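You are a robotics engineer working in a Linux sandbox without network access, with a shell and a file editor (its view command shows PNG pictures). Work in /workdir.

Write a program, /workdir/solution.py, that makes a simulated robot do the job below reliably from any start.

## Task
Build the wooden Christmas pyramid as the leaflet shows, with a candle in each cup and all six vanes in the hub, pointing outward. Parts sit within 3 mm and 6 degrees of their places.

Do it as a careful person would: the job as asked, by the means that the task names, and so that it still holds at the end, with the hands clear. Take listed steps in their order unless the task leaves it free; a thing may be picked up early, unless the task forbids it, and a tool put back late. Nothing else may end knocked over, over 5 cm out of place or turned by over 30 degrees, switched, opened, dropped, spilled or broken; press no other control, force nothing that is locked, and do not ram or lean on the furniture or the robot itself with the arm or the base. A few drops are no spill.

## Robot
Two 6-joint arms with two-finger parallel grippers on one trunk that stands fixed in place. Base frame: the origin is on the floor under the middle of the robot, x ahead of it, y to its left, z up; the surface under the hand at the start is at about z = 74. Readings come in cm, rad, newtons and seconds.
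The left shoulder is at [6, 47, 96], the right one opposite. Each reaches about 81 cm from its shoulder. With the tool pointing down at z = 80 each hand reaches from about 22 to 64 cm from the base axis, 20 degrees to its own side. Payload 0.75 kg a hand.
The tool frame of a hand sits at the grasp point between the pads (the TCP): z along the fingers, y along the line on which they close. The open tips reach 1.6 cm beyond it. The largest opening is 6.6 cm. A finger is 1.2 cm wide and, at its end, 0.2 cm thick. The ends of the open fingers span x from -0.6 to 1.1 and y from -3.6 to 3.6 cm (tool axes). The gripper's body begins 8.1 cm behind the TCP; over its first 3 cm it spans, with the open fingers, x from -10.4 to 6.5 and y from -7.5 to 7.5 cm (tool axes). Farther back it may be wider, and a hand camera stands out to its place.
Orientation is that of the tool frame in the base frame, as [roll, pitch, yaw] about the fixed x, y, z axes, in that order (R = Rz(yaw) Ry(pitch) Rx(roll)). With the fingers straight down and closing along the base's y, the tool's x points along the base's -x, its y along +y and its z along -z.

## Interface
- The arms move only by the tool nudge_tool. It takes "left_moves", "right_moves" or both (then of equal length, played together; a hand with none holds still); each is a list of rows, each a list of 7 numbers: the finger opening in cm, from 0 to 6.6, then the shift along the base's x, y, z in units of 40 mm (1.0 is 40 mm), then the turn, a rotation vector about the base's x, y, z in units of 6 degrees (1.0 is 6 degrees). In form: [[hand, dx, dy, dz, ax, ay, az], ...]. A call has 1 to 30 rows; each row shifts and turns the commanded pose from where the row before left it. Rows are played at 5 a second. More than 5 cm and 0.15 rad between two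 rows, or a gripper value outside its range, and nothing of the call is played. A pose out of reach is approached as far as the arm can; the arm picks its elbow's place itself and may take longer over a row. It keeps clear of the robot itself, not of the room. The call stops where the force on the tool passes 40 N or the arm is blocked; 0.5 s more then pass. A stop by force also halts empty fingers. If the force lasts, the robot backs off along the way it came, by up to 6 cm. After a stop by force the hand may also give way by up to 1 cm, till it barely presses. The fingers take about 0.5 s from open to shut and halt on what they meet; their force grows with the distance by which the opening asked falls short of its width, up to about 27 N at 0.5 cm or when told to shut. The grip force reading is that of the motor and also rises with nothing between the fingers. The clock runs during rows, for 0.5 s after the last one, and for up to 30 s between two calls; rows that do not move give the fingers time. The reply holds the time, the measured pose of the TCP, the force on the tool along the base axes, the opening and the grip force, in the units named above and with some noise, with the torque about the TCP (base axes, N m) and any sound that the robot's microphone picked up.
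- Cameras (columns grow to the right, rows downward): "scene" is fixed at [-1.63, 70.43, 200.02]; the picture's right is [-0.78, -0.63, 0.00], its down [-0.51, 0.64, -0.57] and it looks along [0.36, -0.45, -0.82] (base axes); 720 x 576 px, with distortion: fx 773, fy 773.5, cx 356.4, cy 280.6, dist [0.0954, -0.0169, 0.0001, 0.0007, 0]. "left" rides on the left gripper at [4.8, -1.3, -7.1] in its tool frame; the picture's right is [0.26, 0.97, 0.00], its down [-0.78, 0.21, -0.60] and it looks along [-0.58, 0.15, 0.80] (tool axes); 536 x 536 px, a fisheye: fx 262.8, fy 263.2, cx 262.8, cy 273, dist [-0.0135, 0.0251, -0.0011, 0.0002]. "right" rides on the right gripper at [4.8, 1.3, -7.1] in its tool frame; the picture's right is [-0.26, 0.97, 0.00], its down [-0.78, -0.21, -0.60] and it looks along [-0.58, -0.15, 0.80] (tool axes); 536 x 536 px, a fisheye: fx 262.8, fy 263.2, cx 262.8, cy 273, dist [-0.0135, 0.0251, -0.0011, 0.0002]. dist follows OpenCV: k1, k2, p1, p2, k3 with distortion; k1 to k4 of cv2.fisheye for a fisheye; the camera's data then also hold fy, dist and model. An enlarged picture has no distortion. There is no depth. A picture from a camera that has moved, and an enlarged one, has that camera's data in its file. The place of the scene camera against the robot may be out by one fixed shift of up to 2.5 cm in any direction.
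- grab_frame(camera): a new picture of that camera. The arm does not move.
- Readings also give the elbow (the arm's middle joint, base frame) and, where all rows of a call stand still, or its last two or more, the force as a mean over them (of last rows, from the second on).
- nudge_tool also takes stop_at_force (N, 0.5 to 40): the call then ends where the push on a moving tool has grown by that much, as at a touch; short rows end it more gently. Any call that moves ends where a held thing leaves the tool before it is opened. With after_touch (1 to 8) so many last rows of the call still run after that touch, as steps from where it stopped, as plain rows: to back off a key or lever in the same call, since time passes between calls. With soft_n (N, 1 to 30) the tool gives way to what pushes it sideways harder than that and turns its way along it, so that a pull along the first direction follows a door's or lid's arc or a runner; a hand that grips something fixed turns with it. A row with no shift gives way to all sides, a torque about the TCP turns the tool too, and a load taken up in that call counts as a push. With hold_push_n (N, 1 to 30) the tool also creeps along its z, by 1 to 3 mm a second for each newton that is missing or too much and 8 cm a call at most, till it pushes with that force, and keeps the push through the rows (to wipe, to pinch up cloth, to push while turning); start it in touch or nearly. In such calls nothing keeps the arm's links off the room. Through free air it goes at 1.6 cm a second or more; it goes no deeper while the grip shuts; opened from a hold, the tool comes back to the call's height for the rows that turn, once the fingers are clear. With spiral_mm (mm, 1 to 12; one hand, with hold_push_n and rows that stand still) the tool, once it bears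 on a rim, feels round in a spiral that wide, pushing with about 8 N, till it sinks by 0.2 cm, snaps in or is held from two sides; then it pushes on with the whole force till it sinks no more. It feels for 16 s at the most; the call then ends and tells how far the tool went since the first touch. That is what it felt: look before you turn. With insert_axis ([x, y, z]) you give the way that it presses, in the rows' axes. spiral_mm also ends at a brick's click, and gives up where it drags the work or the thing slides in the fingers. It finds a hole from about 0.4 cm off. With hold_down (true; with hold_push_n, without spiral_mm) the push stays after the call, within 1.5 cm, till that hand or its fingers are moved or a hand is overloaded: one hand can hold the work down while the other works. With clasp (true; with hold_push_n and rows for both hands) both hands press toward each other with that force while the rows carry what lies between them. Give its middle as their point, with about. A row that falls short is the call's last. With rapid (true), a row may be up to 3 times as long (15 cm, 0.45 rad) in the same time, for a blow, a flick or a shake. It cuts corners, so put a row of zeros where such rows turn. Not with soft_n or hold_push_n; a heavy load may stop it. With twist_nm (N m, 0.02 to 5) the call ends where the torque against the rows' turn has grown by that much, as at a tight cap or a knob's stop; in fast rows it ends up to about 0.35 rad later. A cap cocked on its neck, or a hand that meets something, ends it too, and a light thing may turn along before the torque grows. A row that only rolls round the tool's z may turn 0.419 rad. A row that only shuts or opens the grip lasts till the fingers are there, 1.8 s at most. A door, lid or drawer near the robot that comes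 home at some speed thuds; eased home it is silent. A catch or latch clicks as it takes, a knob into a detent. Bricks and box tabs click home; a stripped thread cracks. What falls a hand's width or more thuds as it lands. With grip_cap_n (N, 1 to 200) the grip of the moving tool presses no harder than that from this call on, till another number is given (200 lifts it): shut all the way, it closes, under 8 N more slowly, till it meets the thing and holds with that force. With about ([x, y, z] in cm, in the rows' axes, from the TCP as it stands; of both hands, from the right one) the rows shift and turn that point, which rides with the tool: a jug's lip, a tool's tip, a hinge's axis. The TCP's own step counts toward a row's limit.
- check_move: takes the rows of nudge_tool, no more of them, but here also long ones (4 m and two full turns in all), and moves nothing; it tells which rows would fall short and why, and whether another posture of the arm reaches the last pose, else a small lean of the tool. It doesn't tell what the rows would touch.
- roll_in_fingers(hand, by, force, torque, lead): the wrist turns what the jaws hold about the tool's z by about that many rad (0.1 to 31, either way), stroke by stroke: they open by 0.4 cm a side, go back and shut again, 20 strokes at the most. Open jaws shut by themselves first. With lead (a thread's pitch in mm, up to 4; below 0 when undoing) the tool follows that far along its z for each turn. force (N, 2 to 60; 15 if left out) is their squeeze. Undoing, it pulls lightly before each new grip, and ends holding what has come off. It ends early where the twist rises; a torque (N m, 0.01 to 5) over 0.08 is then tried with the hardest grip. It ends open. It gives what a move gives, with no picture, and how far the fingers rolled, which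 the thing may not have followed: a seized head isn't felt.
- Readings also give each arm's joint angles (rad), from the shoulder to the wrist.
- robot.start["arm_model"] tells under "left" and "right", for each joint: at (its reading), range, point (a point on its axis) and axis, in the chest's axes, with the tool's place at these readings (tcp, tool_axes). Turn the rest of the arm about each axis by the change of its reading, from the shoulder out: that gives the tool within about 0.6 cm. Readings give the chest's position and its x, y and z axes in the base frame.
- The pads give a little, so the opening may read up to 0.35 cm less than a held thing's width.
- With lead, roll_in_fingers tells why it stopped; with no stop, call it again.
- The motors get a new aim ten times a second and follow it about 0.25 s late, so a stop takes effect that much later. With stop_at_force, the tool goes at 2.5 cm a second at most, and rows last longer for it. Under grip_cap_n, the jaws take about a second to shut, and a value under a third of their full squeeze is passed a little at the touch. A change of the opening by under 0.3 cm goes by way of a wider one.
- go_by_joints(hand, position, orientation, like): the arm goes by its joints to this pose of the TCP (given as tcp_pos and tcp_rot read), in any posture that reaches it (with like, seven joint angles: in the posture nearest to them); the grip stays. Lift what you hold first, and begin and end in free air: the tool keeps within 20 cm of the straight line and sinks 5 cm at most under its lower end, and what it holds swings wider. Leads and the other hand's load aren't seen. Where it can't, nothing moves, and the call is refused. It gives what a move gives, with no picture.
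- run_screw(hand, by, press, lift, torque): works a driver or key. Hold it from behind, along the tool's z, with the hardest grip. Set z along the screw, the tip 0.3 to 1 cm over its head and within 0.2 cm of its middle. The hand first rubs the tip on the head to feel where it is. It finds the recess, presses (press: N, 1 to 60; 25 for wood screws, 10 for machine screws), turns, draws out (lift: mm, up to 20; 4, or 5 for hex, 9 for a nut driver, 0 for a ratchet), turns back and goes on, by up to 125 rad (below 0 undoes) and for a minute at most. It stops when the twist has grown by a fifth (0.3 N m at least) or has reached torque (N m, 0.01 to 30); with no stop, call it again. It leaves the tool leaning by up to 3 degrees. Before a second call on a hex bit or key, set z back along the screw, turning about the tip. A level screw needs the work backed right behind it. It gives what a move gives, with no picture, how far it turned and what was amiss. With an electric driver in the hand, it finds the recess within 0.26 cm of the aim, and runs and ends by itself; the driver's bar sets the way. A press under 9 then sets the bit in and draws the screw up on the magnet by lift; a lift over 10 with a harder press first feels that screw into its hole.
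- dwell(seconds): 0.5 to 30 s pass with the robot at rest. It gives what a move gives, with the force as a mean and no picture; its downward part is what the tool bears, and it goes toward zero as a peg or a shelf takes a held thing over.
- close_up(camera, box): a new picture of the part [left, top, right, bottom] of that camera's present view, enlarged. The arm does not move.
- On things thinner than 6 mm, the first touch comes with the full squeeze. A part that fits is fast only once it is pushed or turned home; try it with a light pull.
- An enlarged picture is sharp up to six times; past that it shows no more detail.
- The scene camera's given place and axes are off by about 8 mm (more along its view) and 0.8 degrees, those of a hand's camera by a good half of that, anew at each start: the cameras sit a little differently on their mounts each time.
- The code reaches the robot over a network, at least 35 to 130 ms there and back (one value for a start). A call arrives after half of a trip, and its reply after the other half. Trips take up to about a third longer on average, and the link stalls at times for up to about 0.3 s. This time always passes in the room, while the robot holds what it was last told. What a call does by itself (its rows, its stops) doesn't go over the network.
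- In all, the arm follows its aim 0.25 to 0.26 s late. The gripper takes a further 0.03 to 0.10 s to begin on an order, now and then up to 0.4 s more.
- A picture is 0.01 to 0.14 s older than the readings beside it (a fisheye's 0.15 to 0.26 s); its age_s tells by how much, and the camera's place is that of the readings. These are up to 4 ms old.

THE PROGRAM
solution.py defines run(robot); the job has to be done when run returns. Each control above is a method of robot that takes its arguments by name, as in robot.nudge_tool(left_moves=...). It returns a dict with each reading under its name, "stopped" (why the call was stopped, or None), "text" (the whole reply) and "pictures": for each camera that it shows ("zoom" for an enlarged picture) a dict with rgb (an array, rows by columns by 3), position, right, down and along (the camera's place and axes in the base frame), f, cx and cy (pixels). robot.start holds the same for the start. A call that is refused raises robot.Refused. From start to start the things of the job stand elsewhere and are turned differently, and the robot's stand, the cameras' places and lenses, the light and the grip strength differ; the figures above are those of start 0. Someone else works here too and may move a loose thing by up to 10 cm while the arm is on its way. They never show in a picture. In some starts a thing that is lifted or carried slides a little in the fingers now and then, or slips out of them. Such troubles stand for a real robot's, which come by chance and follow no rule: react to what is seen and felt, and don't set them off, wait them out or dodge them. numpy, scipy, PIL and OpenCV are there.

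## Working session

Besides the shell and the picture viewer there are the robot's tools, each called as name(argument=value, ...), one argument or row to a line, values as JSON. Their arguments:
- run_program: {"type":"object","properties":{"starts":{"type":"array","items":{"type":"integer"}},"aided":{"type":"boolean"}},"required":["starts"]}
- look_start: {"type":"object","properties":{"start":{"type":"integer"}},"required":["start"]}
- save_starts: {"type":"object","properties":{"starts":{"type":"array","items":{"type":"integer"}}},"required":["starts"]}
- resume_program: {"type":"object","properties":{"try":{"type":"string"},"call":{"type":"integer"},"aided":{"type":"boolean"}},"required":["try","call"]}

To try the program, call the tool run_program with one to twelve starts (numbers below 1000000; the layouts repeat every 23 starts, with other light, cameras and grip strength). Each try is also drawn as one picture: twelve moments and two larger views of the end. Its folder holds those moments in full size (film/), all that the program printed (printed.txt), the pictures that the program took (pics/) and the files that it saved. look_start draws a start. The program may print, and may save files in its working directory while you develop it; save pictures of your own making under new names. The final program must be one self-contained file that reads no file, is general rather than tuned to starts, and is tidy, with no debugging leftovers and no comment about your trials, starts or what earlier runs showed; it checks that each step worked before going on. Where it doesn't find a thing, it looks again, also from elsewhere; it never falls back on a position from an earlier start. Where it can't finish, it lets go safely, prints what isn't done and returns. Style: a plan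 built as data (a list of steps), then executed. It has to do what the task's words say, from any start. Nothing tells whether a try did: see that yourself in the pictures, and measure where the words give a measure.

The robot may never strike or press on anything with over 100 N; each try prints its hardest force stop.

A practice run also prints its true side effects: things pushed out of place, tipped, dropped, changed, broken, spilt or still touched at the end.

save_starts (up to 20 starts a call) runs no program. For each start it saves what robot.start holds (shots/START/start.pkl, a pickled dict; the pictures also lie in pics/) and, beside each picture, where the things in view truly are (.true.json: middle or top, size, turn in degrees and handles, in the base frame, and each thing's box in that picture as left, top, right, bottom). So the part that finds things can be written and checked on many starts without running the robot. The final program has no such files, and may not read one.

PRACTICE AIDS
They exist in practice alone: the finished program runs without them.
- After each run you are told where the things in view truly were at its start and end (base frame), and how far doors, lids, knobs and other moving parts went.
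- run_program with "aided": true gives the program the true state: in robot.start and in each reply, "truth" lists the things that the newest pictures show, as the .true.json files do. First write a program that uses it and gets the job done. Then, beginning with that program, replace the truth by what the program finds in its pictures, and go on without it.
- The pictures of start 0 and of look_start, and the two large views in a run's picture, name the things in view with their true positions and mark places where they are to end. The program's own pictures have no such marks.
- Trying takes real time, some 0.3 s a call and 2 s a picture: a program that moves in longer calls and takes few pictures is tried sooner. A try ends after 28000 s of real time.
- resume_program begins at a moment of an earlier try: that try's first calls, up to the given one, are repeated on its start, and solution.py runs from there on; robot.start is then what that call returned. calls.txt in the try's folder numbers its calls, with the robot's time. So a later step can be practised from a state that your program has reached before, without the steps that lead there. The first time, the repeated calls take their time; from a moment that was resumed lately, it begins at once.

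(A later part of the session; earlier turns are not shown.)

```bash
cd /workdir && cat src/78_look.py src/90_run.py src/40_view.py
```

```text
# ---------------------------------------------------------------- looking at the work

class Lost(Setback):
    """A thing is not where it was."""

    def __init__(self, thing):
        super().__init__(f"the {thing.kind} is not where it was")
        self.thing = thing


class Proud(Setback):
    """A part is in its seat, but not all the way."""

    def __init__(self, thing):
        super().__init__(f"the {thing.kind} is not fully home")
        self.thing = thing


SIGHT = unit([0, -0.35, 1])


def viewpoints(arm, points, others=(), keep_off=(), distance=(15, 30), rise=0.4):
    """Tool poses from which the camera sees the points, across the other lines of sight; best first."""
    middle, mount, space = points.mean(0), arm.camera.local, Space(arm)
    space.obstacles += list(keep_off)
    turns = Rotation.from_quat(RANDOM.normal(size=(6000, 4))).as_matrix()
    rays, distances = turns @ mount[:3, :3] @ SIGHT, RANDOM.uniform(*distance, len(turns))
    eyes, tools = middle - rays * distances[:, None], np.tile(np.eye(4), (len(turns), 1, 1))
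    tools[:, :3, :3], tools[:, :3, 3] = turns, eyes - turns @ mount[:3, 3]
    costs = strain(arm.hand, tools) + distances / 15 + 3 * (rays[:, 2] + rise) ** 2 + 9 * (rays[:, 2] > -0.1)
    for eye in others:
        costs += 3 * (rays @ unit(middle - eye)) ** 2
    found = []
    for k in np.argsort(costs)[:150]:
        if costs[k] < (sorted(found)[2][0] if len(found) > 2 else 12) and space.room(tools[k], WIDE, limit=4) > 3.5:
            found.append((costs[k] + 6 * concealed(space.obstacles, eyes[k], points).mean(), k))
    return [tools[k] for _, k in sorted(found)[:3]]


def go_and_watch(arm, points, **options):
    """Take an empty hand to where it sees the points; tell whether there is such a place."""
    arm.opening = WIDE
    goal = next((T for T in viewpoints(arm, points, **options) if find_route(arm, T)), None)
    if goal is not None:
        travel(arm, goal)
    return goal is not None


def sight(arms, things, points=None, jolt=1.0):
    """Close-ups by these hands that bring the things' places up to date; one that is plainly gone is lost."""
    points = place(things[0].T, things[0].shape.corners) if points is None else points
    riders = [vane for vane in arms[0].cell.all("vane") if vane.seat and vane.parent in things and vane not in things]
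    for thing in dict.fromkeys(under for thing in riders + things for under in thing.stack):
        thing.slacken()
    marks = {thing: [] for thing in things}
    for arm in arms:
        view = arm.cell.picture(arm, points)
        for rider in riders:
            arm.cell.track(rider, view)
        for thing in things:
            marks[thing].append(arm.cell.track(thing, view, jolt))
    for thing in things:
        told = [mark for mark in marks[thing] if mark is not None]
        if told and max(told) < GOOD_FIT:
            raise Lost(thing)


def glance(arm):
    """A wide look at whether anything has been moved."""
    gone = arm.cell.scan(arm.cell.picture(arm))
    if gone:
        raise Lost(gone[0])


def look_for(cell, thing):
    """Look for a thing from where the hands are, then round its last place, then all over the table."""
    spot, views = np.r_[thing.middle[:2], TABLE + 1], []
    free = sorted((arm for arm in cell.arms.values() if not arm.held), key=lambda arm: norm(shoulder(arm.hand) - spot))
    thing.found = False
    if not thing.shape.portable:
        discover(cell, thing, [cell.picture(arm) for arm in cell.arms.values()], spot, 0.65)
    fence = [(other.shape, shifted(other.T, 8 * way)) for other in cell.kit if thing in other.stack for way in ring(6)]
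    for _ in range(0 if thing.found else 4):
        park(free[0].partner)
        if go_and_watch(free[0], spot + 7 * ring(8), others=[view.T[:3, 3] for view in views], keep_off=fence,
                        distance=(24, 42), rise=0.85):
            views.append(cell.picture(free[0]))
    if views:
        take_stock(cell, views, spot)
    if not thing.found:
        take_stock(cell, views + [view for arm in free for view in overview(arm, 1)])
    if not thing.found:
        raise Setback(f"the {thing.kind} is nowhere to be seen")
    if thing.seat:
        confirm_seat(cell, thing)


def confirm_seat(cell, thing):
    """Check that a part sits right; if it doesn't seem to, judge it afresh from two more sides."""
    if thing.seat.holds(thing):
        return
    points, eyes = place(thing.T, thing.shape.corners), []
    thing.loosen([0.05, 0.05, 0.2], 0.04, thing.T)
    for arm in cell.arms.values():
        park(arm.partner)
        if not arm.held and go_and_watch(arm, points, others=eyes):
            sight([arm], thing.stack[:2], np.vstack([points, thing.parent.middle]))
            eyes.append(arm.camera.T[:3, 3])
    if not thing.seat.holds(thing, 1.2, 15):
        thing.seat = None
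        raise Setback(f"the {thing.kind} is not in its seat")
    if not thing.seat.holds(thing) and thing.nudges < 2:
        raise Proud(thing)


def inspect(cell):
    """Look over the parts that nothing locks in place, from both sides."""
    groups = [cell.all("base") + cell.all("candle") + cell.all("hub"), cell.all("hub") + cell.all("vane")]
    for arm in cell.arms.values():
        park(arm.partner)
        if go_and_watch(arm, np.array([thing.middle for thing in sum(groups, [])]), distance=(30, 40), rise=0.6):
            for group in groups:
                sight([arm], group, np.vstack([place(thing.T, thing.shape.corners) for thing in group]))
    for group in groups:
        for thing in group[1:]:
            confirm_seat(cell, thing)


# ---------------------------------------------------------------- working through the plan

PATIENCE = 50


def plan_step(cell, step):
    """A part for a step, and the legs of its way if there is one."""
    seats, loose = free_seats(cell, step), [thing for thing in cell.all(step.part) if not thing.seat]
    if not seats or not loose:
        wanted = [under for thing in cell.kit if thing.kind in (step.host, step.part) for under in thing.stack]
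        raise Lost(next(thing for thing in wanted if not thing.found))
    loose = [thing for thing in loose if thing.grip] or [thing for thing in loose if thing.handled] or loose
    loose.sort(key=lambda thing: len(thing.failures) - clearance([thing.body], cell.bodies([thing]), 5.0) / 3)
    if step.host == "base":
        seats = [max(seats, key=lambda seat: seat.T[0, 3])]
    elif len(seats) < len(SLOTS) and not loose[0].grip:
        seats += turned_seats(seats)
    for thing in loose * 2:
        legs = Transfer(cell, thing, seats).solve()
        if legs:
            return thing, legs
    return loose[0], []


def advance(cell, step):
    """Do the next leg of a step, or what has to come before it."""
    thing, legs = plan_step(cell, step)
    seats, slide = free_seats(cell, step), None
    if step.part == "candle" and not (thing.grip and legs):
        slide = easier_stand(cell, thing, [[seat] for seat in seats], 0.6)
    elif not legs:
        slide = easier_stand(cell, thing, [seats], 10)
    if slide:
        slide_base(*slide)
    elif legs and legs[-1].target.spin:
        turn_hub(cell, legs[-1].target.host, np.clip(legs[-1].target.spin, -75 * DEG, 75 * DEG))
    elif legs:
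        ACTIONS[legs[0].action](legs[0], thing)
    elif thing.grip:
        put_aside(thing.parent)
    elif thing.parent:
        raise Lost(thing)
    else:
        rake(cell, thing)


def undone(cell):
    """The steps whose parts are not in their seats."""
    seated, steps = [thing.kind for thing in cell.kit if thing.seat and thing.found], []
    for step in PLAN:
        if step.part in seated:
            seated.remove(step.part)
        else:
            steps.append(step)
    return steps


def free_hands(cell):
    """Take the hands away from what they touch; give the part that has slipped out of one, if any."""
    fallen = None
    for arm in sorted(cell.arms.values(), key=lambda arm: bool(arm.held)):
        thing = arm.held
        if thing:
            arm.jaws(0)
        if thing and arm.width < EMPTY:
            fallen, thing.grip = thing, None
            thing.lay(on_table(thing.shape, thing.T), 2.0)
        if arm.held:
            lift_clear(arm, 0)
        elif Space(arm).room(arm.T, arm.width) < 0.5:
            let_go(arm, arm.opening)
    return fallen


def find_in_hand(thing):
    """Look from two sides at a part that has shifted in the fingers; if that doesn't find it, lay it down."""
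    arm = thing.parent
    for jolt in (1.5, 3.0, 5.0):
        go_and_watch(arm.partner, place(thing.T, thing.shape.cloud[::9] * 1.2), others=[arm.camera.T[:3, 3]])
        points = place(thing.T, thing.shape.middle + 1.5 * (thing.shape.corners - thing.shape.middle))
        marks = [arm.cell.track(thing, arm.cell.picture(eye, points), jolt) or 0 for eye in (arm.partner, arm)]
        if max(marks) > 0.65:
            return
    put_aside(arm)


def back_off(arm):
    """Draw a blocked arm back; give the thing that it most likely met."""
    others = [thing for thing in arm.cell.things if not thing.grip]
    nearest = min(others, key=lambda thing: clearance(arm.bodies, [thing.body], 20.0))
    space, retreats = Space(arm), (shifted(arm.T, LIFT * Z), backed(arm.T, LIFT), arm.T)
    arm.glide(max(retreats, key=lambda T: space.room(T, arm.width, arm.cargo, 1.0)), 0.6)
    return nearest.stack[-1]


def recover(cell, setback):
    lost = free_hands(cell) or getattr(setback, "thing", None)
    if isinstance(setback, Blocked) and not lost:
        lost = back_off(setback.arm)
    if isinstance(setback, Proud):
        press_home(cell, setback.thing)
    elif lost and lost.grip:
        find_in_hand(lost)
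    elif lost:
        look_for(cell, lost)


def build(cell):
    """Do the steps in their order and look the result over; give up on a step that keeps failing."""
    setback, effort = None, Counter()
    while max(effort.values(), default=0) < PATIENCE:
        steps = undone(cell)
        effort[len(steps)] += 1
        try:
            if setback:
                recover(cell, setback)
                setback = None
            elif steps:
                advance(cell, steps[0])
            else:
                inspect(cell)
                return
        except (Setback, cell.robot.Refused, ValueError) as trouble:
            print("Setback:", trouble)
            setback = trouble


def withdraw(cell):
    """Lay down whatever is still held and take both hands out of the way."""
    for arm in sorted(cell.arms.values(), key=lambda arm: not arm.held) * 3:
        with suppress(Setback, cell.robot.Refused):
            free_hands(cell)
            if arm.held:
                put_aside(arm)
            park(arm)


def report(cell):
    faults = [step.name for step in undone(cell)]
    faults += [f"{thing.kind} pushed fully home" for thing in cell.things if thing.seat and not thing.seat.holds(thing)]
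    print("Not done: " + ", ".join(faults) if faults else "The pyramid is built.")


def run(robot):
    cell = Cell(robot)
    try:
        for _ in range(3):
            with suppress(Setback):
                survey(cell)
            if cell.things:
                build(cell)
                break
    finally:
        withdraw(cell)
        report(cell)
# ---------------------------------------------------------------- pictures

LENS_RIM, PALM_RIM = 1.03, 0.6


def likeness(rgb):
    """How well colours match each material, along a new last axis."""
    level = np.log(rgb + np.float32(8))
    rg, gb, light = level[..., 0] - level[..., 1], level[..., 1] - level[..., 2], rgb.max(-1)
    return np.stack([
        ramp(rg + gb, 0.12, 0.28) * ramp(rg + 0.4 * gb, 0.05, 0.13) * ramp(gb - rg, -0.2, -0.05),
        ramp(rg, 0.03, 0.15) * ramp(rg - gb, 0.85, 0.6) * ramp(gb - rg, 0.3, 0.1),
        ramp(rg - gb, 0.22, 0.45) * ramp(rg, 0.22, 0.42),
        ramp(gb - rg, 0.2, 0.4) * ramp(rg, -0.02, -0.12),
        ramp(gb - rg, 0.1, 0.3) * ramp(gb, 0.35, 0.6) * ramp(rg, -0.15, -0.05),
        ramp(light, 100, 70) * ramp(np.abs(rg) + np.abs(gb), 0.5, 0.3),
        ramp(light, 100, 140) * ramp(rg + gb, -0.1, 0) * ramp(rg + gb, 0.6, 0.45),
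        ramp(rg + gb, -0.04, -0.12) * ramp(gb, 0.08, 0.03) * ramp(light, 60, 90),
        np.ones_like(rg)], -1)


class View:
    """One picture with its lens and, once situated, the place of its camera."""

    def __init__(self, picture):
        self.arm = self.readings = self.T = self.robot = None
        self.rgb = cv2.GaussianBlur(np.asarray(picture["rgb"], np.float32), (0, 0), 0.7)
        self.size = np.array(self.rgb.shape[1::-1])
        self.focal = np.array([picture["f"], picture.get("fy", picture["f"])])
        self.centre = np.array([picture["cx"], picture["cy"]])
        self.fisheye = picture.get("model") == "fisheye"
        self.dist = picture.get("dist")

    @cached_property
    def materials(self):
        return np.moveaxis(likeness(self.rgb) * 255, -1, 0).astype(np.uint8)

    def project(self, points):
        """Pixels of points in the camera's axes."""
        flat, depth, k = points[..., :2], points[..., 2:], self.dist
        if self.fisheye:
            r = norm(flat, axis=-1, keepdims=True) + 1e-9
            a = np.arctan2(r, depth)
            flat = flat / r * a * np.polyval([*k[3::-1], 1], np.minimum(a * a, 2.5))
        else:
            flat = flat / np.maximum(depth, 0.01)
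            if k is not None:
                r2 = np.minimum((flat * flat).sum(-1, keepdims=True), 1.5)
                skew = np.array([k[3], k[2]])
                flat = flat * (1 + k[0] * r2 + k[1] * r2 * r2 + 2 * (flat @ skew)[..., None]) + r2 * skew
        return flat * self.focal + self.centre

    def holds(self, pixels, border=3):
        inside = ((pixels > border) & (pixels < self.size - 1 - border)).all(-1)
        if self.fisheye:
            angles = (pixels - self.centre) / self.focal
            inside &= (norm(angles, axis=-1) < LENS_RIM) & (angles[..., 1] < PALM_RIM)
        return inside

    def uncovered(self, bodies):
        """The pixels that show none of the bodies."""
        mask = np.ones(self.size[::-1], np.uint8)
        for shape, T in bodies:
            for hull in shape.hulls:
                if len(hull) <= 16:
                    hull = (hull[:, None] + hull).reshape(-1, 3) / 2
                points = place(inverse(self.T) @ T, hull)
                points = points[points[:, 2] > 0.15 * norm(points, axis=1)]
                if len(points):
                    outline = cv2.convexHull(self.project(points).round().astype(np.int32))
                    cv2.polylines(cv2.fillConvexPoly(mask, outline, 0), [outline], True, 0, 3)
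        return mask > 0

    def votes(self, points, colour, mask):
        """How well the colour shows at each point, and whether the point is in view and on the mask."""
        pixels = self.project(unplace(self.T, points).astype(np.float32))
        u, v = np.moveaxis(np.clip(pixels + 0.5, 0, self.size - 1).astype(int), -1, 0)
        seen = self.holds(pixels) & mask[v, u]
        return seen * self.materials[colour][v, u] / 255, seen

    def sample(self, pixels):
        flat = pixels.reshape(len(pixels), -1, 2).astype(np.float32)
        found = cv2.remap(self.rgb, flat, None, cv2.INTER_LINEAR, borderMode=cv2.BORDER_REPLICATE)
        return found.reshape(*pixels.shape[:-1], 3)

    def frames(self, points, along, side):
        """Pixel, outward normal in the picture and pixels per cm for edge points in the camera's axes."""
        pixels = self.project(points)
        normals = unit(self.project(points + 1e-3 * along) - pixels)[:, ::-1] * [1, -1]
        scale = ((self.project(points + 1e-3 * side) - pixels) * normals).sum(1) * 1e3
        return pixels, normals * np.sign(scale)[:, None], np.abs(scale)

    def edges_near(self, pixels, normals, colour, rim, reach):
        """The likeliest edges on each normal: their offsets in pixels and their weights."""
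        steps = np.arange(-reach - 5, reach + 6)
        lines = pixels[:, None] + steps[:, None] * normals[:, None]
        beside = (normals[:, ::-1] * [1, -1])[:, None, None] * np.array([-2.5, -0.8, 0.8, 2.5])[:, None]
        strips = self.sample(lines[:, :, None] + beside)
        profile = strips.mean(2)
        level = uniform_filter1d(profile, 13, axis=1, mode="nearest")[:, 1:-1] + 14

        def contrast(change):
            grey = change.mean(-1, keepdims=True)
            return np.sqrt(grey[..., 0] ** 2 + 3 * ((change - grey) ** 2).sum(-1))

        change = profile[:, 2:] - profile[:, :-2]
        level = level[:, 4:-4]
        before, power, after = (contrast(change[:, 4 + k:change.shape[1] - 4 + k] / level) for k in (-1, 0, 1))
        askew = contrast((strips[:, 5:-5, 3] - strips[:, 5:-5, 0]) / level) / 2.5
        match = likeness(profile)[np.arange(len(pixels)), :, colour]
        inner, outer = match[:, 2:-8], match[:, 8:-2]
        match = np.where(rim[:, None], inner * (1 - 0.5 * outer), 0.6 * np.minimum(inner, outer))
        match = np.where(colour[:, None] == HOLE, change[:, 4:-4].sum(-1) < 0, match)
        weight = (0.06 + match) * power ** 2 / (power ** 2 + 0.008) * ramp(askew / (power + 1e-6), 0.7, 0.3)
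        weight *= (power > before) & (power >= after) & (power > 0.03)
        offset = steps[5:-5] + np.clip((after - before) / (2 * (2 * power - before - after) + 1e-6), -0.5, 0.5)
        best = np.argsort(-weight, axis=1)[:, :4]
        return np.take_along_axis(offset, best, 1), np.take_along_axis(weight, best, 1)
```

```bash
cd /workdir && cat dev/sur2.py raw.py; ls -d */ ; ls tries 2>/dev/null | tail -40; cat /tmp/o1
```

```text
__name__='x';exec(open('/workdir/dev/sur.py').read())
_wides=wides
def survey_views(run):
    """Survey views of a clean run, with tool poses recovered from the cameras' stated places."""
    d='/workdir/runs/%s/'%run.replace('_','_start')
    fs=sorted((f for f in glob.glob(d+'pics/*.png') if '/000_' not in f),key=lambda f:int(os.path.basename(f).split('_')[0]))[:12]
    V=[]
    for f in fs:
        p=json.load(open(f[:-3]+'json'));p['rgb']=cv2.imread(f)[...,::-1];h='left' if 'left' in os.path.basename(f) else 'right'
        C=pose(Rotation.from_matrix(np.c_[p['right'],p['down'],p['along']]).as_matrix(),p['position']);r={}
        for g in SIDE:
            T=C@inverse(MOUNTS[h]) if g==h else forward(g,PARK)
            r.update({g+'_joint angles':np.insert(joints_for(g,T),2,0),g+'_tcp_pos':T[:3,3],g+'_tcp_rot':Rotation.from_matrix(T[:3,:3]).as_euler('xyz'),g+'_gripper_width':6.6})
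        v=View(p);v.readings=r;v.hand=h;V.append(v)
    return d,V
def go(run,seed=None,show=None,quiet=False):
    global overview,RANDOM
    if seed is not None: RANDOM=np.random.default_rng(seed)
    t0=time.time();MARK.clear();d,views=survey_views(run);start=dict(views[0].readings,pictures={})
    for h in SIDE: start['pictures'][h]=dict(json.load(open(d+f'pics/000_{h}.json')),rgb=cv2.imread(d+f'pics/000_{h}.png'))
    cell=Cell(Fake(start));cell.reply=views[-1].readings
    for v in views: v.arm=cell.arms[v.hand]
    def overview(arm,stray):
        if stray: raise Setback
        for _ in STATIONS: RANDOM.uniform(-1,1,5)
        return [v for v in views if v.arm is arm]
    try: survey(cell)
    except Setback: pass
    tr=truth(int(run[4:]));out=[]
    E=[min([t.middle-u['centre'] for u in tr if KIND.get(u['name'])==t.kind!='leaflet'],key=norm,default=np.full(3,np.nan)) for t in cell.things];med=np.nanmedian(E,0)
    for t,e in zip(cell.things,E):
        m=min([r for s,r in MARK if s is t.shape and r[1] is not None],key=lambda r:norm(r[1][:3,3]-t.T[:3,3]))[0];e=norm(e-med)
        if m<.55 or e>.75: out.append(f"{t.kind[:3]} {m*100:.0f}/{e*10:.0f}"+f'!!{t.middle.round()}'*int(e>.75))
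    miss=[u['centre'] for u in tr if KIND.get(u['name']) not in (None,'leaflet') and min(norm(t.middle-med-u['centre']) for t in cell.things)>1.5]
    g=Search([],[]).floor.reshape(-1,3);p=g[cell.inland(g)>0]
    if not quiet or miss or out: print(run,seed,p.min(0)[:2].astype(int),p.max(0)[:2].astype(int),' '.join(out),'%.0fs'%(time.time()-t0),[(k,round(float(r[0]),2)) for s,r in MARK for k in SHAPES if SHAPES[k] is s and r[0]<FOUND] or '',miss or '',flush=True)
    if show:
        ims=[overlay(views[i],cell.bodies(),.8) for i in show];cv2.imwrite('/workdir/m.png',np.vstack([np.hstack(ims[:3]),np.hstack(ims[3:])]))
    return cell,views
if 'sur2' in sys.argv[0]:
    for st in sys.argv[2:]:
        for seed in eval(sys.argv[1]): go(st,seed,quiet=len(sys.argv)>3)
import sys,cv2,numpy as np,glob
run=sys.argv[1].replace('_','_start');cols=int(sys.argv[2]);size=int(sys.argv[3]);ims=[]
for n in sys.argv[4:]:
    im=cv2.resize(cv2.imread(glob.glob(f'/workdir/runs/{run}/pics/{int(n):03d}_*.png')[0]),(size,size),interpolation=cv2.INTER_AREA)
    cv2.putText(im,n,(4,16),0,.5,(255,255,255),1,cv2.LINE_AA);ims.append(im)
ims+=[0*ims[0]]*(-len(ims)%cols)
cv2.imwrite('/workdir/m.png',np.vstack([np.hstack(ims[i:i+cols]) for i in range(0,len(ims),cols)]))
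bak/
dev/
pics/
runs/
shots/
src/
start0/
```

```bash
cd /workdir && cat src/45_belief.py src/55_arm.py src/65_route.py
```

```text
# ---------------------------------------------------------------- one estimate of arms, cameras and things

def adjoint(T):
    R = T[:3, :3]
    return np.block([[R, np.cross(T[:3, 3], R.T).T], [0 * R, R]])


def spread(shift, spin, R=np.eye(3)):
    """A pose covariance from deviations along and about the outer axes, in the axes R."""
    axes = np.kron(np.eye(2), R)
    return axes.T @ np.diag(np.r_[np.ones(3) * shift, np.ones(3) * spin] ** 2) @ axes


class Belief:
    """A Kalman filter over a tree of nodes, each of which rides on its parent."""

    def __init__(self):
        self.nodes, self.cov = [], np.zeros((0, 0))

    def add(self, node, cov):
        node.slots = slice(len(self.cov), len(self.cov) + len(cov))
        self.cov = block_diag(self.cov, cov)
        self.nodes.append(node)

    def rates(self, node, other=None):
        """How each error moves the node against the other one, in the node's axes."""
        rates = np.zeros((6, len(self.cov)))
        for link, sign in ((node, 1), (other, -1)):
            while link is not None:
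                rates[:, link.slots] += sign * link.rates()
                link = link.parent
        return adjoint(inverse(node.T)) @ rates

    def fade(self, slots, keep, cov):
        self.cov[slots] *= keep
        self.cov[:, slots] *= keep
        self.cov[slots, slots] += cov

    def correct(self, rates, before, after, change):
        gain = np.linalg.solve(before, rates @ self.cov).T
        self.cov -= gain @ (before - after) @ gain.T
        self.cov = (self.cov + self.cov.T) / 2
        step = gain @ change
        for node in self.nodes:
            node.correct(step[node.slots])


class Frame:
    def __init__(self, belief, parent, local, cov):
        self.belief, self.parent, self.local = belief, parent, local
        belief.add(self, cov)

    @property
    def T(self):
        return self.local if self.parent is None else self.parent.T @ self.local

    def rates(self):
        return adjoint(self.T)

    def correct(self, step):
        self.local = self.local @ twist(step)

    def doubt(self, shift, spin, about):
        """The covariance of shifts along and turns about the axes of another pose."""
        between = adjoint(inverse(self.T) @ about)
        return between @ spread(shift, spin) @ between.T

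    def loosen(self, shift, spin, about):
        self.belief.fade(self.slots, 1, self.doubt(shift, spin, about))

    def put(self, parent, T, shift, spin, about):
        """Forget the old place: the frame now rides on the parent, at about T."""
        self.parent, self.local = parent, T if parent is None else inverse(parent.T) @ T
        self.belief.fade(self.slots, 0, self.doubt(shift, spin, about))


class Thing(Frame):
    def __init__(self, belief, kind):
        super().__init__(belief, None, np.eye(4), np.eye(6))
        self.kind, self.shape = kind, SHAPES[kind]
        self.found, self.handled, self.failures, self.nudges = False, False, [], 0
        self.origin = self.seat = self.grip = None

    @property
    def stack(self):
        """The thing and those on which it rides."""
        return [self] + (self.parent.stack if isinstance(self.parent, Thing) else [])

    @property
    def body(self):
        return self.shape, self.T

    @property
    def middle(self):
        return place(self.T, self.shape.middle)

    def slacken(self):
        """Allow for what the thing may have crept since it was last seen."""
        if self.grip:
            self.loosen(0.01, 0.004, self.parent.T @ pose(p=PINCH))
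        elif self.parent:
            self.loosen(self.shape.play[0] + 0.002, self.shape.play, self.T)
        else:
            self.loosen([0.05, 0.05, 0], 0.003 * Z, pose(p=self.middle))

    def upset(self):
        """The covariance of the sudden shifts that the thing may suffer."""
        if self.grip:
            return self.doubt([0.4, 0.1, 0.4], [0.05, 0.15, 0.05], self.parent.T @ pose(p=PINCH))
        if self.parent:
            return self.doubt([0.02, 0.02, 0.3], 4 * self.shape.play, self.T)
        return self.doubt([0.5, 0.5, 0.05], [0.01, 0.01, 0.15], pose(p=self.middle))

    def lay(self, T, doubt):
        """The thing is loose, at about T; unless it leans on something, the table settles its height and tilt."""
        shape, flat, self.seat = self.shape, on_table(self.shape, T), None
        spin, middle = min(2 * doubt / shape.radius, 0.15), pose(p=place(T, shape.middle))
        if not shape.portable or abs(headroom([(shape, T)])) < 0.25 and angle(flat[:3, 2], T[:3, 2]) < 0.06:
            self.put(None, flat, [doubt, doubt, 0.01], [shape.rocking, shape.rocking, spin], middle)
        else:
            self.put(None, T, doubt, spin, middle)


# ---------------------------------------------------------------- fitting a shape's edges to pictures

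Fit = namedtuple("Fit", "T change cov quality seen")


def edges_in_view(shape, T, view, blockers):
    eye = unplace(T, view.T[:3, 3])
    points, along, side, colour, rim = shape.outline(eye)
    C = inverse(view.T) @ T
    pixels, normals, scale = view.frames(place(C, points), along @ C[:3, :3].T, side @ C[:3, :3].T)
    probes = points + 0.03 * side + 0.06 * unit(eye - points)
    keep = ~shape.hides(eye, probes, -0.015)
    whole = keep.sum()
    keep &= view.holds(pixels)
    blockers = blockers + [body for body in view.robot if body[0] is not shape]
    keep[keep] = ~concealed(blockers, view.T[:3, 3], place(T, (probes + np.outer(colour == HOLE, 0.2 * Z))[keep]))
    if shape.plain:
        rim[rim & keep] = ~shape.hides(eye, 3 * probes[rim & keep] - 2 * eye + 0.3 * side[rim & keep], 0)
    rates = scale[:, None] * np.c_[side, np.cross(points, side)]
    share = keep.sum() / np.clip(whole, 1, 200)
    return [v[keep] for v in (pixels, normals, colour.astype(int), rim, scale, rates)], share


def settle_on_edges(rates, offsets, weights, noise, stiffness, so_far, steps, widths):
    """Pull each trial step onto the edges with a narrowing tolerance and keep the best one."""
    trust = min(1.0, 60 / len(rates))
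    products = (rates[:, :, None] * rates[:, None]).reshape(-1, 36)
    for width in widths:
        variance = noise ** 2 + width ** 2
        misses = (offsets - (steps @ rates.T)[..., None]).astype(np.float32)
        votes = weights * np.exp(-np.minimum(misses ** 2 / (2 * variance[:, None]).astype(np.float32), 30))
        support = votes.sum(-1)
        pull = trust / (support + 0.1) / variance
        normal = stiffness + ((support * pull) @ products).reshape(-1, 6, 6)
        worth = trust * np.log1p(support / 0.1).sum(1) - 0.5 * ((steps + so_far) @ stiffness * (steps + so_far)).sum(1)
        force = ((votes * offsets).sum(-1) * pull) @ rates - stiffness @ so_far
        steps = np.linalg.solve(normal, force[..., None])[..., 0]
    best = worth.argmax()
    return steps[best], np.linalg.inv(normal[best]), support[best]


def fit(shape, start, cov, views, blockers):
    """The pose near start that lays the shape's edges on those in the views; None if too little shows."""
    T, change, doubt, stiffness = start, np.zeros(6), cov, np.linalg.inv(cov)
    for stage in range(5):
        parts, seen, widest = [], 0, 0
        for view in views:
            (pixels, normals, colour, rim, scale, rates), share = edges_in_view(shape, T, view, blockers)
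            if len(pixels) >= 8:
                reach = int(min(3 * np.sqrt(np.percentile((rates @ doubt * rates).sum(1), 90)) + 4, 48))
                parts.append((rates, *view.edges_near(pixels, normals, colour, rim, reach), scale, rim))
                seen, widest = max(seen, share), max(widest, reach)
        if not parts:
            return None
        rates, offsets, weights, scale, rim = map(np.concatenate, zip(*parts))
        steps = np.zeros((1, 6))
        if stage < 2 and widest > 7:
            steps = np.vstack([steps, 1.2 * RANDOM.multivariate_normal(np.zeros(6), doubt, widest, method="eigh")])
        widths = np.r_[np.geomspace(widest / 5, 0.7, 7), 0.5]
        step, after, support = settle_on_edges(rates, offsets, weights, np.hypot(0.6, 0.015 * scale), stiffness,
                                               change, steps, widths)
        T = T @ twist(step)
        change = np.r_[gap(np.eye(4), inverse(start) @ T)]
        doubt = 2 * after + 0.02 * np.outer(step, step) + (0.04 * cov if stage == 0 else 0)
        if np.abs(rates @ step).max() < 2.5:
            break
    return Fit(T, change, after, np.average(np.minimum(support / 0.25, 1), weights=0.3 + 0.7 * rim), seen)


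# ---------------------------------------------------------------- driving an arm

class Setback(Exception):
    """A step did not work out; it may be tried again."""


class Blocked(Setback):
    """An arm could not finish a move."""

    def __init__(self, arm, why):
        super().__init__(f"the {arm.hand} arm {why}")
        self.arm = arm


class Arm:
    """One arm: the errors of its readings, and moves that make up for its sag and friction."""

    PLAY = np.array([4.2, 12.3, 7.5, 1.7, 1.3, 3.6]) * 1e-3
    GIVE = np.array([8.0, 2.8, 3.1, 15.0, 14.0, 30.0]) * 1e-3
    WOBBLE = spread(0.06, 0.002)

    def __init__(self, cell, hand):
        self.cell, self.hand, self.parent = cell, hand, None
        self.errors = np.zeros(19)
        self.offsets, self.bending, self.footing, self.wobble = np.split(self.errors, [6, 10, 13])
        deviations = np.r_[0.02, 0.02, 0.02, 0.03, 0.03, 0.045, 0.002, 0.003, 0.01, 0.01, 0.3, 0.3, 0.4]
        cell.belief.add(self, block_diag(np.diag(deviations ** 2), self.WOBBLE))
        self.camera = Frame(cell.belief, self, MOUNTS[hand], spread([0.28, 0.28, 0.55], 0.006))
        self.lens = View(cell.robot.start["pictures"][hand])
        self.q, self.opening = None, WIDE
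        self.read(cell.robot.start)
        self.aim = forward(hand, self.q - self.GIVE * gravity(hand, self.q))

    def read(self, reply):
        hand = self.hand
        q = np.delete(reply[hand + "_joint angles"], 2)
        told = pose(Rotation.from_euler("xyz", reply[hand + "_tcp_rot"]).as_matrix(), reply[hand + "_tcp_pos"])
        J = jacobian(hand, q)[:3]
        q = q + J.T @ np.linalg.solve(J @ J.T + 100 * np.eye(3), told[:3, 3] - forward(hand, q)[:3, 3])
        if self.q is not None:
            keep = np.exp(-max(norm(q - self.q) - 0.003, 0))
            self.wobble *= keep
            self.cell.belief.fade(slice(self.slots.stop - 6, self.slots.stop), keep, (1 - keep ** 2) * self.WOBBLE)
        self.q, self.load, self.width = q, gravity(hand, q), reply[hand + "_gripper_width"]
        self.correct(0)

    def correct(self, step):
        self.errors += step
        bent = self.q + self.offsets + np.r_[0, self.bending, 0] * self.load
        T, self.pivots, self.axes = chain(self.hand, bent)
        self.T = shifted(T, self.footing) @ twist(self.wobble)

    def rates(self):
        screws = np.vstack([np.cross(self.pivots + self.footing, self.axes).T, self.axes.T])
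        return np.hstack([screws, (screws * self.load)[:, 1:5], np.eye(6, 3), adjoint(self.T)])

    def readings_for(self, T):
        """The joint readings at which the tool truly has this pose."""
        q = joints_for(self.hand, shifted(T @ inverse(twist(self.wobble)), -self.footing)) - self.offsets
        return q - np.r_[0, self.bending, 0] * gravity(self.hand, q)

    @property
    def held(self):
        return next((thing for thing in self.cell.kit if thing.parent is self), None)

    @property
    def cargo(self):
        """The held part's shape and its pose in the tool's axes, if there is one."""
        return self.held and (self.held.shape, self.held.local)

    @property
    def partner(self):
        return self.cell.arms[OTHER[self.hand]]

    @property
    def bodies(self):
        return arm_bodies(self.hand, self.T, self.width)

    def send(self, aims):
        """Play commanded poses as rows; tell why the robot stopped, if it did."""
        rows, last = [], self.aim
        for aim in aims:
            shift, spin = gap(last, aim)
            count = int(max(norm(shift) / 4.8, norm(spin) / 0.145)) + 1
            row = [float(v) for v in (self.opening, *shift / count / 4, *spin / count / (6 * DEG))]
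            rows += [row] * count
            last = aim
        for first in range(0, len(rows), 30):
            reply = self.cell.call("nudge_tool", **{self.hand + "_moves": rows[first:first + 30]})
            self.aim = forward(self.hand, self.q)
            if reply["stopped"]:
                return reply["stopped"]
            if "out of reach" in reply["text"] and apart(self.aim, last) > 8:
                raise Setback(f"the {self.hand} arm fell short")
        self.aim = last
        return None

    def follow(self, poses, free=True):
        """Go through true tool poses. In free air, what is left over corrects the next move."""
        aims, last, lead = [], self.q, np.zeros(6)
        for T in poses:
            q = self.readings_for(T)
            lead = np.clip(lead + (q - last) / 0.001, -1, 1)
            command = q + lead * self.PLAY - self.GIVE * gravity(self.hand, q)
            aims.append(forward(self.hand, command))
            last = q
        stopped = self.send(aims + aims[-1:])
        if stopped:
            raise Blocked(self, stopped)
        if free:
            miss = last - self.q
            self.aim = forward(self.hand, command - (0.5 + 0.45 * ramp(np.abs(miss), 0.004, 0.012)) * miss)

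    def glide(self, T, pace=1.0, free=True):
        """A straight move, at so many cm a row."""
        shift, spin = gap(self.T, T)
        count = int(max(norm(shift), 25 * norm(spin)) / pace) + 1
        self.follow([blend(self.T, T, k / count) for k in range(1, count + 1)], free)

    def miss(self, T, point=PINCH):
        return place(T, point) - place(self.T, point)

    def settle(self, T, within):
        """Correct until the fingertips are that near their place."""
        for _ in range(6):
            miss = self.miss(T)
            if norm(miss * [1, 1, 0.5]) < within and norm(gap(self.T, T)[1]) < 0.02:
                break
            self.glide(T)
            if norm(miss) > 0.7 and norm(self.miss(T) - miss) < 0.1:
                raise Blocked(self, "has met something")

    def jaws(self, opening):
        self.opening = float(np.clip(opening, 0, WIDE))
        if self.send([self.aim] * 3):
            self.send([self.aim] * 3)


# ---------------------------------------------------------------- ways through free air

class Space:
    """The room that the things, the table and the rest of the robot leave to one arm and its load."""

    def __init__(self, arm, without=(), partner=True):
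        self.hand = arm.hand
        self.obstacles = [thing.body for thing in arm.cell.kit if thing not in (arm.held, *without)]
        self.obstacles += arm.partner.bodies if partner else []

    def room(self, T, opening, load=None, limit=5.0):
        *ends, forearm, upper_arm = ([(load[0], T @ load[1])] if load else []) + arm_bodies(self.hand, T, opening)
        corners = np.vstack([place(at, shape.corners) for shape, at in ends + [forearm]])
        limit = min(limit, corners[:, 2].min() - TABLE, (corners[:, ::2] - BEAM_CORNER).max(1).min())
        return clearance([upper_arm], ends, clearance(ends + [forearm], self.obstacles, limit))


def apart(A, B):
    return norm(A[:3, 3] - B[:3, 3]) + 11 * norm(A[:3, :3] - B[:3, :3])


def swing(hand, a, b, step):
    """Tool poses about a step apart, as the joints turn evenly from a to b."""
    coarse = [forward(hand, q) for q in np.linspace(a, b, 5)]
    count = int(sum(map(apart, coarse, coarse[1:])) / step) + 1
    return [forward(hand, q) for q in np.linspace(a, b, count + 1)[1:]]


def find_route(arm, goal, narrows=0.0):
    """Postures between which the arm can swing freely to the goal, or None.

    The way may be about as tight as its ends are for so many cm of narrows, and has to widen from there on.
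    """
    hand, space, load, width = arm.hand, Space(arm), arm.cargo, max(arm.width, arm.opening)
    ends = [(T, space.room(T, width, load)) for T in (arm.T, goal)]
    ends = [(T, min(0.7 * room, room - 0.1) - 0.015 * narrows) for T, room in ends]

    def passable(a, b):
        poses, k = swing(hand, a, b, 1.0), 0
        while k < len(poses):
            room = space.room(poses[k], width, load, 7.0)
            need = min(2.5, *(least + 0.12 * max(norm(poses[k][:3, 3] - T[:3, 3]) - narrows, 0) for T, least in ends))
            if room < need:
                return False
            k += max(1, int(room - need + 1))
        return True

    def straightened(route):
        onward = next((k for k in reversed(range(2, len(route))) if passable(route[0], route[k])), 1)
        return route[:1] + straightened(route[onward:]) if route else []

    trees = [[[joints_for(hand, T)]] for T, _ in ends]
    if passable(trees[0][0][0], trees[1][0][0]):
        return trees[0][0] + trees[1][0]
    for attempt in range(160):
        mine, theirs = trees[attempt % 2], trees[1 - attempt % 2]
        branch = mine[-1] if attempt < 16 else mine[RANDOM.integers(len(mine))]
        T = forward(hand, branch[-1])
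        q = joints_for(hand, shifted(T, 4 * Z - 2.5 * T[:3, 2] * (attempt % 4 < 2)))
        if attempt >= 16:
            towards = (q, PARK, theirs[-1][-1])[RANDOM.integers(3)]
            q = branch[-1] + RANDOM.uniform(0.1, 1) * (towards - branch[-1] + RANDOM.normal(0, 0.2, 6))
            q[1] = max(q[1], PARK[1])
        q = np.clip(q, LOW, HIGH)
        if passable(branch[-1], q):
            mine.append(branch + [q])
            for other in sorted(theirs, key=lambda path: norm(path[-1] - q))[:2]:
                if passable(q, other[-1]):
                    return straightened((mine[-1] + other[::-1])[::-1 if attempt % 2 else 1])
    return None


def travel(arm, goal):
    """Go to the goal through free air."""
    route = find_route(arm, goal) or find_route(arm, goal, 9.0)
    if route is None:
        raise Setback(f"no free way for the {arm.hand} arm")
    poses = [T for a, b in zip(route, route[1:]) for T in swing(arm.hand, a, b, 0.5)]
    rows, k = [], 0
    while k < len(poses):
        rows.append(poses[k])
        k += int(min(6 if arm.held else 8, 1.7 * np.sqrt(min(k + 1, len(poses) - k))))
    if rows:
        arm.follow(rows + poses[-1:])


def park(arm):
    goal = forward(arm.hand, PARK)
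    if apart(arm.T, goal) > 5:
        travel(arm, goal)
```

```bash
cd /workdir && ls runs | tail -40 | tr '\n' ' '; echo; ls runs/030_start125; cat runs/030_start125/printed.txt | head -20; ls runs/030_start125/pics/*.png | sed 's/.*\///' | head -90 | tr '\n' ' '; head -c 1500 runs/030_start125/calls.txt; cat dev/sur.py
```

```text
026_start50 026_start56 026_start58 026_start59 026_start61 026_start62 026_start63 026_start64 026_start65 026_start66 026_start67 027_start67 028_start67 029_start103 029_start104 029_start105 029_start106 029_start107 029_start108 029_start109 029_start110 029_start111 029_start112 029_start113 029_start114 030_start115 030_start116 030_start117 030_start118 030_start119 030_start120 030_start121 030_start122 030_start123 030_start124 030_start125 030_start136 031_start115 031_start125 032_start125 
calls.txt
film
film.png
pics
printed.txt
solution.py
Setback: the candle is not where it was
Setback: the candle is not where it was
Setback: the candle is nowhere to be seen
Setback: the candle is not where it was
Setback: the candle is nowhere to be seen
Setback: the candle is not where it was
Setback: the candle is nowhere to be seen
Setback: the candle is not where it was
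Setback: the candle is nowhere to be seen
Setback: the candle is not where it was
Setback: the candle is nowhere to be seen
Setback: the candle is not where it was
Setback: the candle is nowhere to be seen
Setback: the candle is not where it was
Setback: the candle is nowhere to be seen
Setback: the candle is not where it was
Setback: the candle is nowhere to be seen
Setback: the candle is not where it was
Setback: the candle is nowhere to be seen
Setback: the candle is not where it was
000_left.png 000_right.png 000_scene.png 007_left.png 011_left.png 015_left.png 018_left.png 022_left.png 026_left.png 032_right.png 035_right.png 039_right.png 043_right.png 046_right.png 050_right.png 056_zoom.png 058_left.png 061_zoom.png 065_zoom.png 071_zoom.png 075_left.png 077_zoom.png 086_zoom.png 091_right.png 096_right.png 1001_left.png 1004_left.png 1007_left.png 100_right.png 1010_left.png 1013_left.png 1016_left.png 1020_right.png 1023_right.png 1026_right.png 1029_right.png 1032_right.png 1037_left.png 1040_left.png 1043_left.png 1047_left.png 1050_left.png 1053_left.png 1056_left.png 1059_left.png 105_right.png 1062_left.png 1065_left.png 1069_right.png 1072_right.png 1075_right.png 1078_right.png 1081_right.png 1084_right.png 1089_left.png 108_right.png 1092_left.png 1096_left.png 1100_left.png 1104_left.png 1107_left.png 1110_left.png 1113_left.png 1116_left.png 1120_right.png 1123_right.png 1126_right.png 1129_right.png 112_right.png 1132_right.png 1135_right.png 1140_left.png 1143_left.png 1147_left.png 1151_left.png 1155_left.png 1158_left.png 115_right.png 1161_left.png 1164_left.png 1167_left.png 1170_left.png 1174_right.png 1177_right.png 1180_right.png 1183_right.png 1186_right.png 1189_right.png 1194_left.png 1197_left.png 1 1.0 s nudge_tool
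2 1.9 s nudge_tool
3 6.8 s nudge_tool
4 9.3 s nudge_tool
5 10.4 s dwell
6 10.5 s grab_frame
7 13.7 s nudge_tool
8 14.8 s dwell
9 14.9 s grab_frame
10 18.3 s nudge_tool
11 19.4 s dwell
12 19.5 s grab_frame
13 22.7 s nudge_tool
14 24.0 s dwell
15 24.1 s grab_frame
16 27.3 s nudge_tool
17 28.4 s dwell
18 28.5 s grab_frame
19 32.7 s nudge_tool
20 33.8 s dwell
21 33.9 s grab_frame
22 37.8 s nudge_tool
23 42.4 s nudge_tool
24 43.5 s dwell
25 43.6 s grab_frame
26 46.8 s nudge_tool
27 47.9 s dwell
28 48.0 s grab_frame
29 51.4 s nudge_tool
30 52.5 s dwell
31 52.5 s grab_frame
32 55.8 s nudge_tool
33 56.9 s dwell
34 56.9 s grab_frame
35 60.1 s nudge_tool
36 61.2 s dwell
37 61.3 s grab_frame
38 65.5 s nudge_tool
39 66.6 s dwell
40 66.7 s grab_frame
41 89.8 s nudge_tool
42 93.8 s nudge_tool
43 94.9 s dwell
44 95.0 s close_up
45 96.1 s dwell
46 96.2 s grab_frame
47 98.7 s nudge_tool
48 99.7 s dwell
49 99.8 s close_up
50 101.2 s nudge_tool
51 102.3 s dwell
52 102.4 s close_up
53 104.2 s nudge_tool
54 105.6 s nudge_tool
55 108.0 s nudge_tool
56 109.1 s dwell
57 109.2 s close_up
58 115.3 s nudge_tool
59 116.4 s dwell
60 116.5 s grab_frame
61 117.7 s dwell
62 117.7 s close_up
63 119.3 s nudge_tool
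64 120.7 s nudge_tool
65 122.1 s nudge_tool
66 123.1 s nudge_tool
67 124.5 s nudge_tool
68 126.8 s nudge_tool
69 127.9 s dwell
70 128.0 s close_up
71 133.8 s nudge_tool
72 139.4 s nudge_tool
73 140.5 s dwell
74 140.6 s grab_frame
75 147.3 s nudge_tool
76 148.5 s nudge_tool
77 149.exec(open('/workdir/dev/ld.py').read())
class Fake:
    def __init__(s,start): s.start=start
Arm.glide=lambda *a:None
MARK=[];_find=Search.find
def find(s,shape,*a):
    r=_find(s,shape,*a);MARK.append((shape,r));return r
Search.find=find
def truth(st):
    T={}
    for f in glob.glob(f'/workdir/shots/{st%23}/pics/*.true.json'):
        J=json.load(open(f))
        for u in (J['things'] if isinstance(J,dict) else J): T[tuple(u['centre'])]=u
    return list(T.values())
def go(run,show=False):
    global overview
    t0=time.time();MARK.clear();d='/workdir/runs/%s/'%run.replace('_','_start')
    c=load(run,min(int(f[:-4]) for f in os.listdir(d+'s')));views=wides(run,0,42,c)[:12];start=dict(views[0].readings,pictures={})
    for h in SIDE: start['pictures'][h]=dict(json.load(open(d+f'pics/000_{h}.json')),rgb=cv2.imread(d+f'pics/000_{h}.png'))
    cell=Cell(Fake(start));cell.reply=views[-1].readings
    for v in views: v.arm=cell.arms[v.arm.hand]
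    def overview(arm,stray):
        if stray: raise Setback
        return [v for v in views if v.arm is arm]
    try: survey(cell)
    except Setback: pass
    tr=truth(int(run[4:]));out=[]
    E=[min([t.middle-u['centre'] for u in tr if KIND.get(u['name'])==t.kind!='leaflet'],key=norm,default=np.full(3,np.nan)) for t in cell.things];med=np.nanmedian(E,0)
    for t,e in zip(cell.things,E):
        m=min([r for s,r in MARK if s is t.shape and r[1] is not None],key=lambda r:norm(r[1][:3,3]-t.T[:3,3]))[0];e=norm(e-med)
        if m<.62 or e>.6: out.append(f"{t.kind[:3]} {m*100:.0f}/{e*10:.0f}"+'!!'*int(e>.75))
    miss=[u['centre'] for u in tr if KIND.get(u['name']) not in (None,'leaflet') and min(norm(t.middle-med-u['centre']) for t in cell.things)>1.5]
    g=Search([],[]).floor.reshape(-1,3);p=g[cell.inland(g)>0]
    print(run,p.min(0)[:2].astype(int),p.max(0)[:2].astype(int),' '.join(out),'%.0fs'%(time.time()-t0),[(k,round(float(r[0]),2)) for s,r in MARK for k in SHAPES if SHAPES[k] is s and r[0]<FOUND] or '',miss or '',[int((np.arctan2(*cell.kit[0].T[1::-1,0])/DEG-u['yaw']+90)%180-90) for u in tr if KIND.get(u['name'])=='base'],flush=True)
    if show:
        ims=[overlay(views[i],cell.bodies(),.8) for i in show];cv2.imwrite('/workdir/m.png',np.vstack([np.hstack(ims[:3]),np.hstack(ims[3:])]))
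    return cell,views
if __name__=='__main__':
    for st in sys.argv[1:]: go(st,range(6,12) if len(sys.argv)==2 else None)
```

```bash
cd /workdir && python3 raw.py 030_125 3 480 7 32 58 75 77 86
```

```text
(no output)
```

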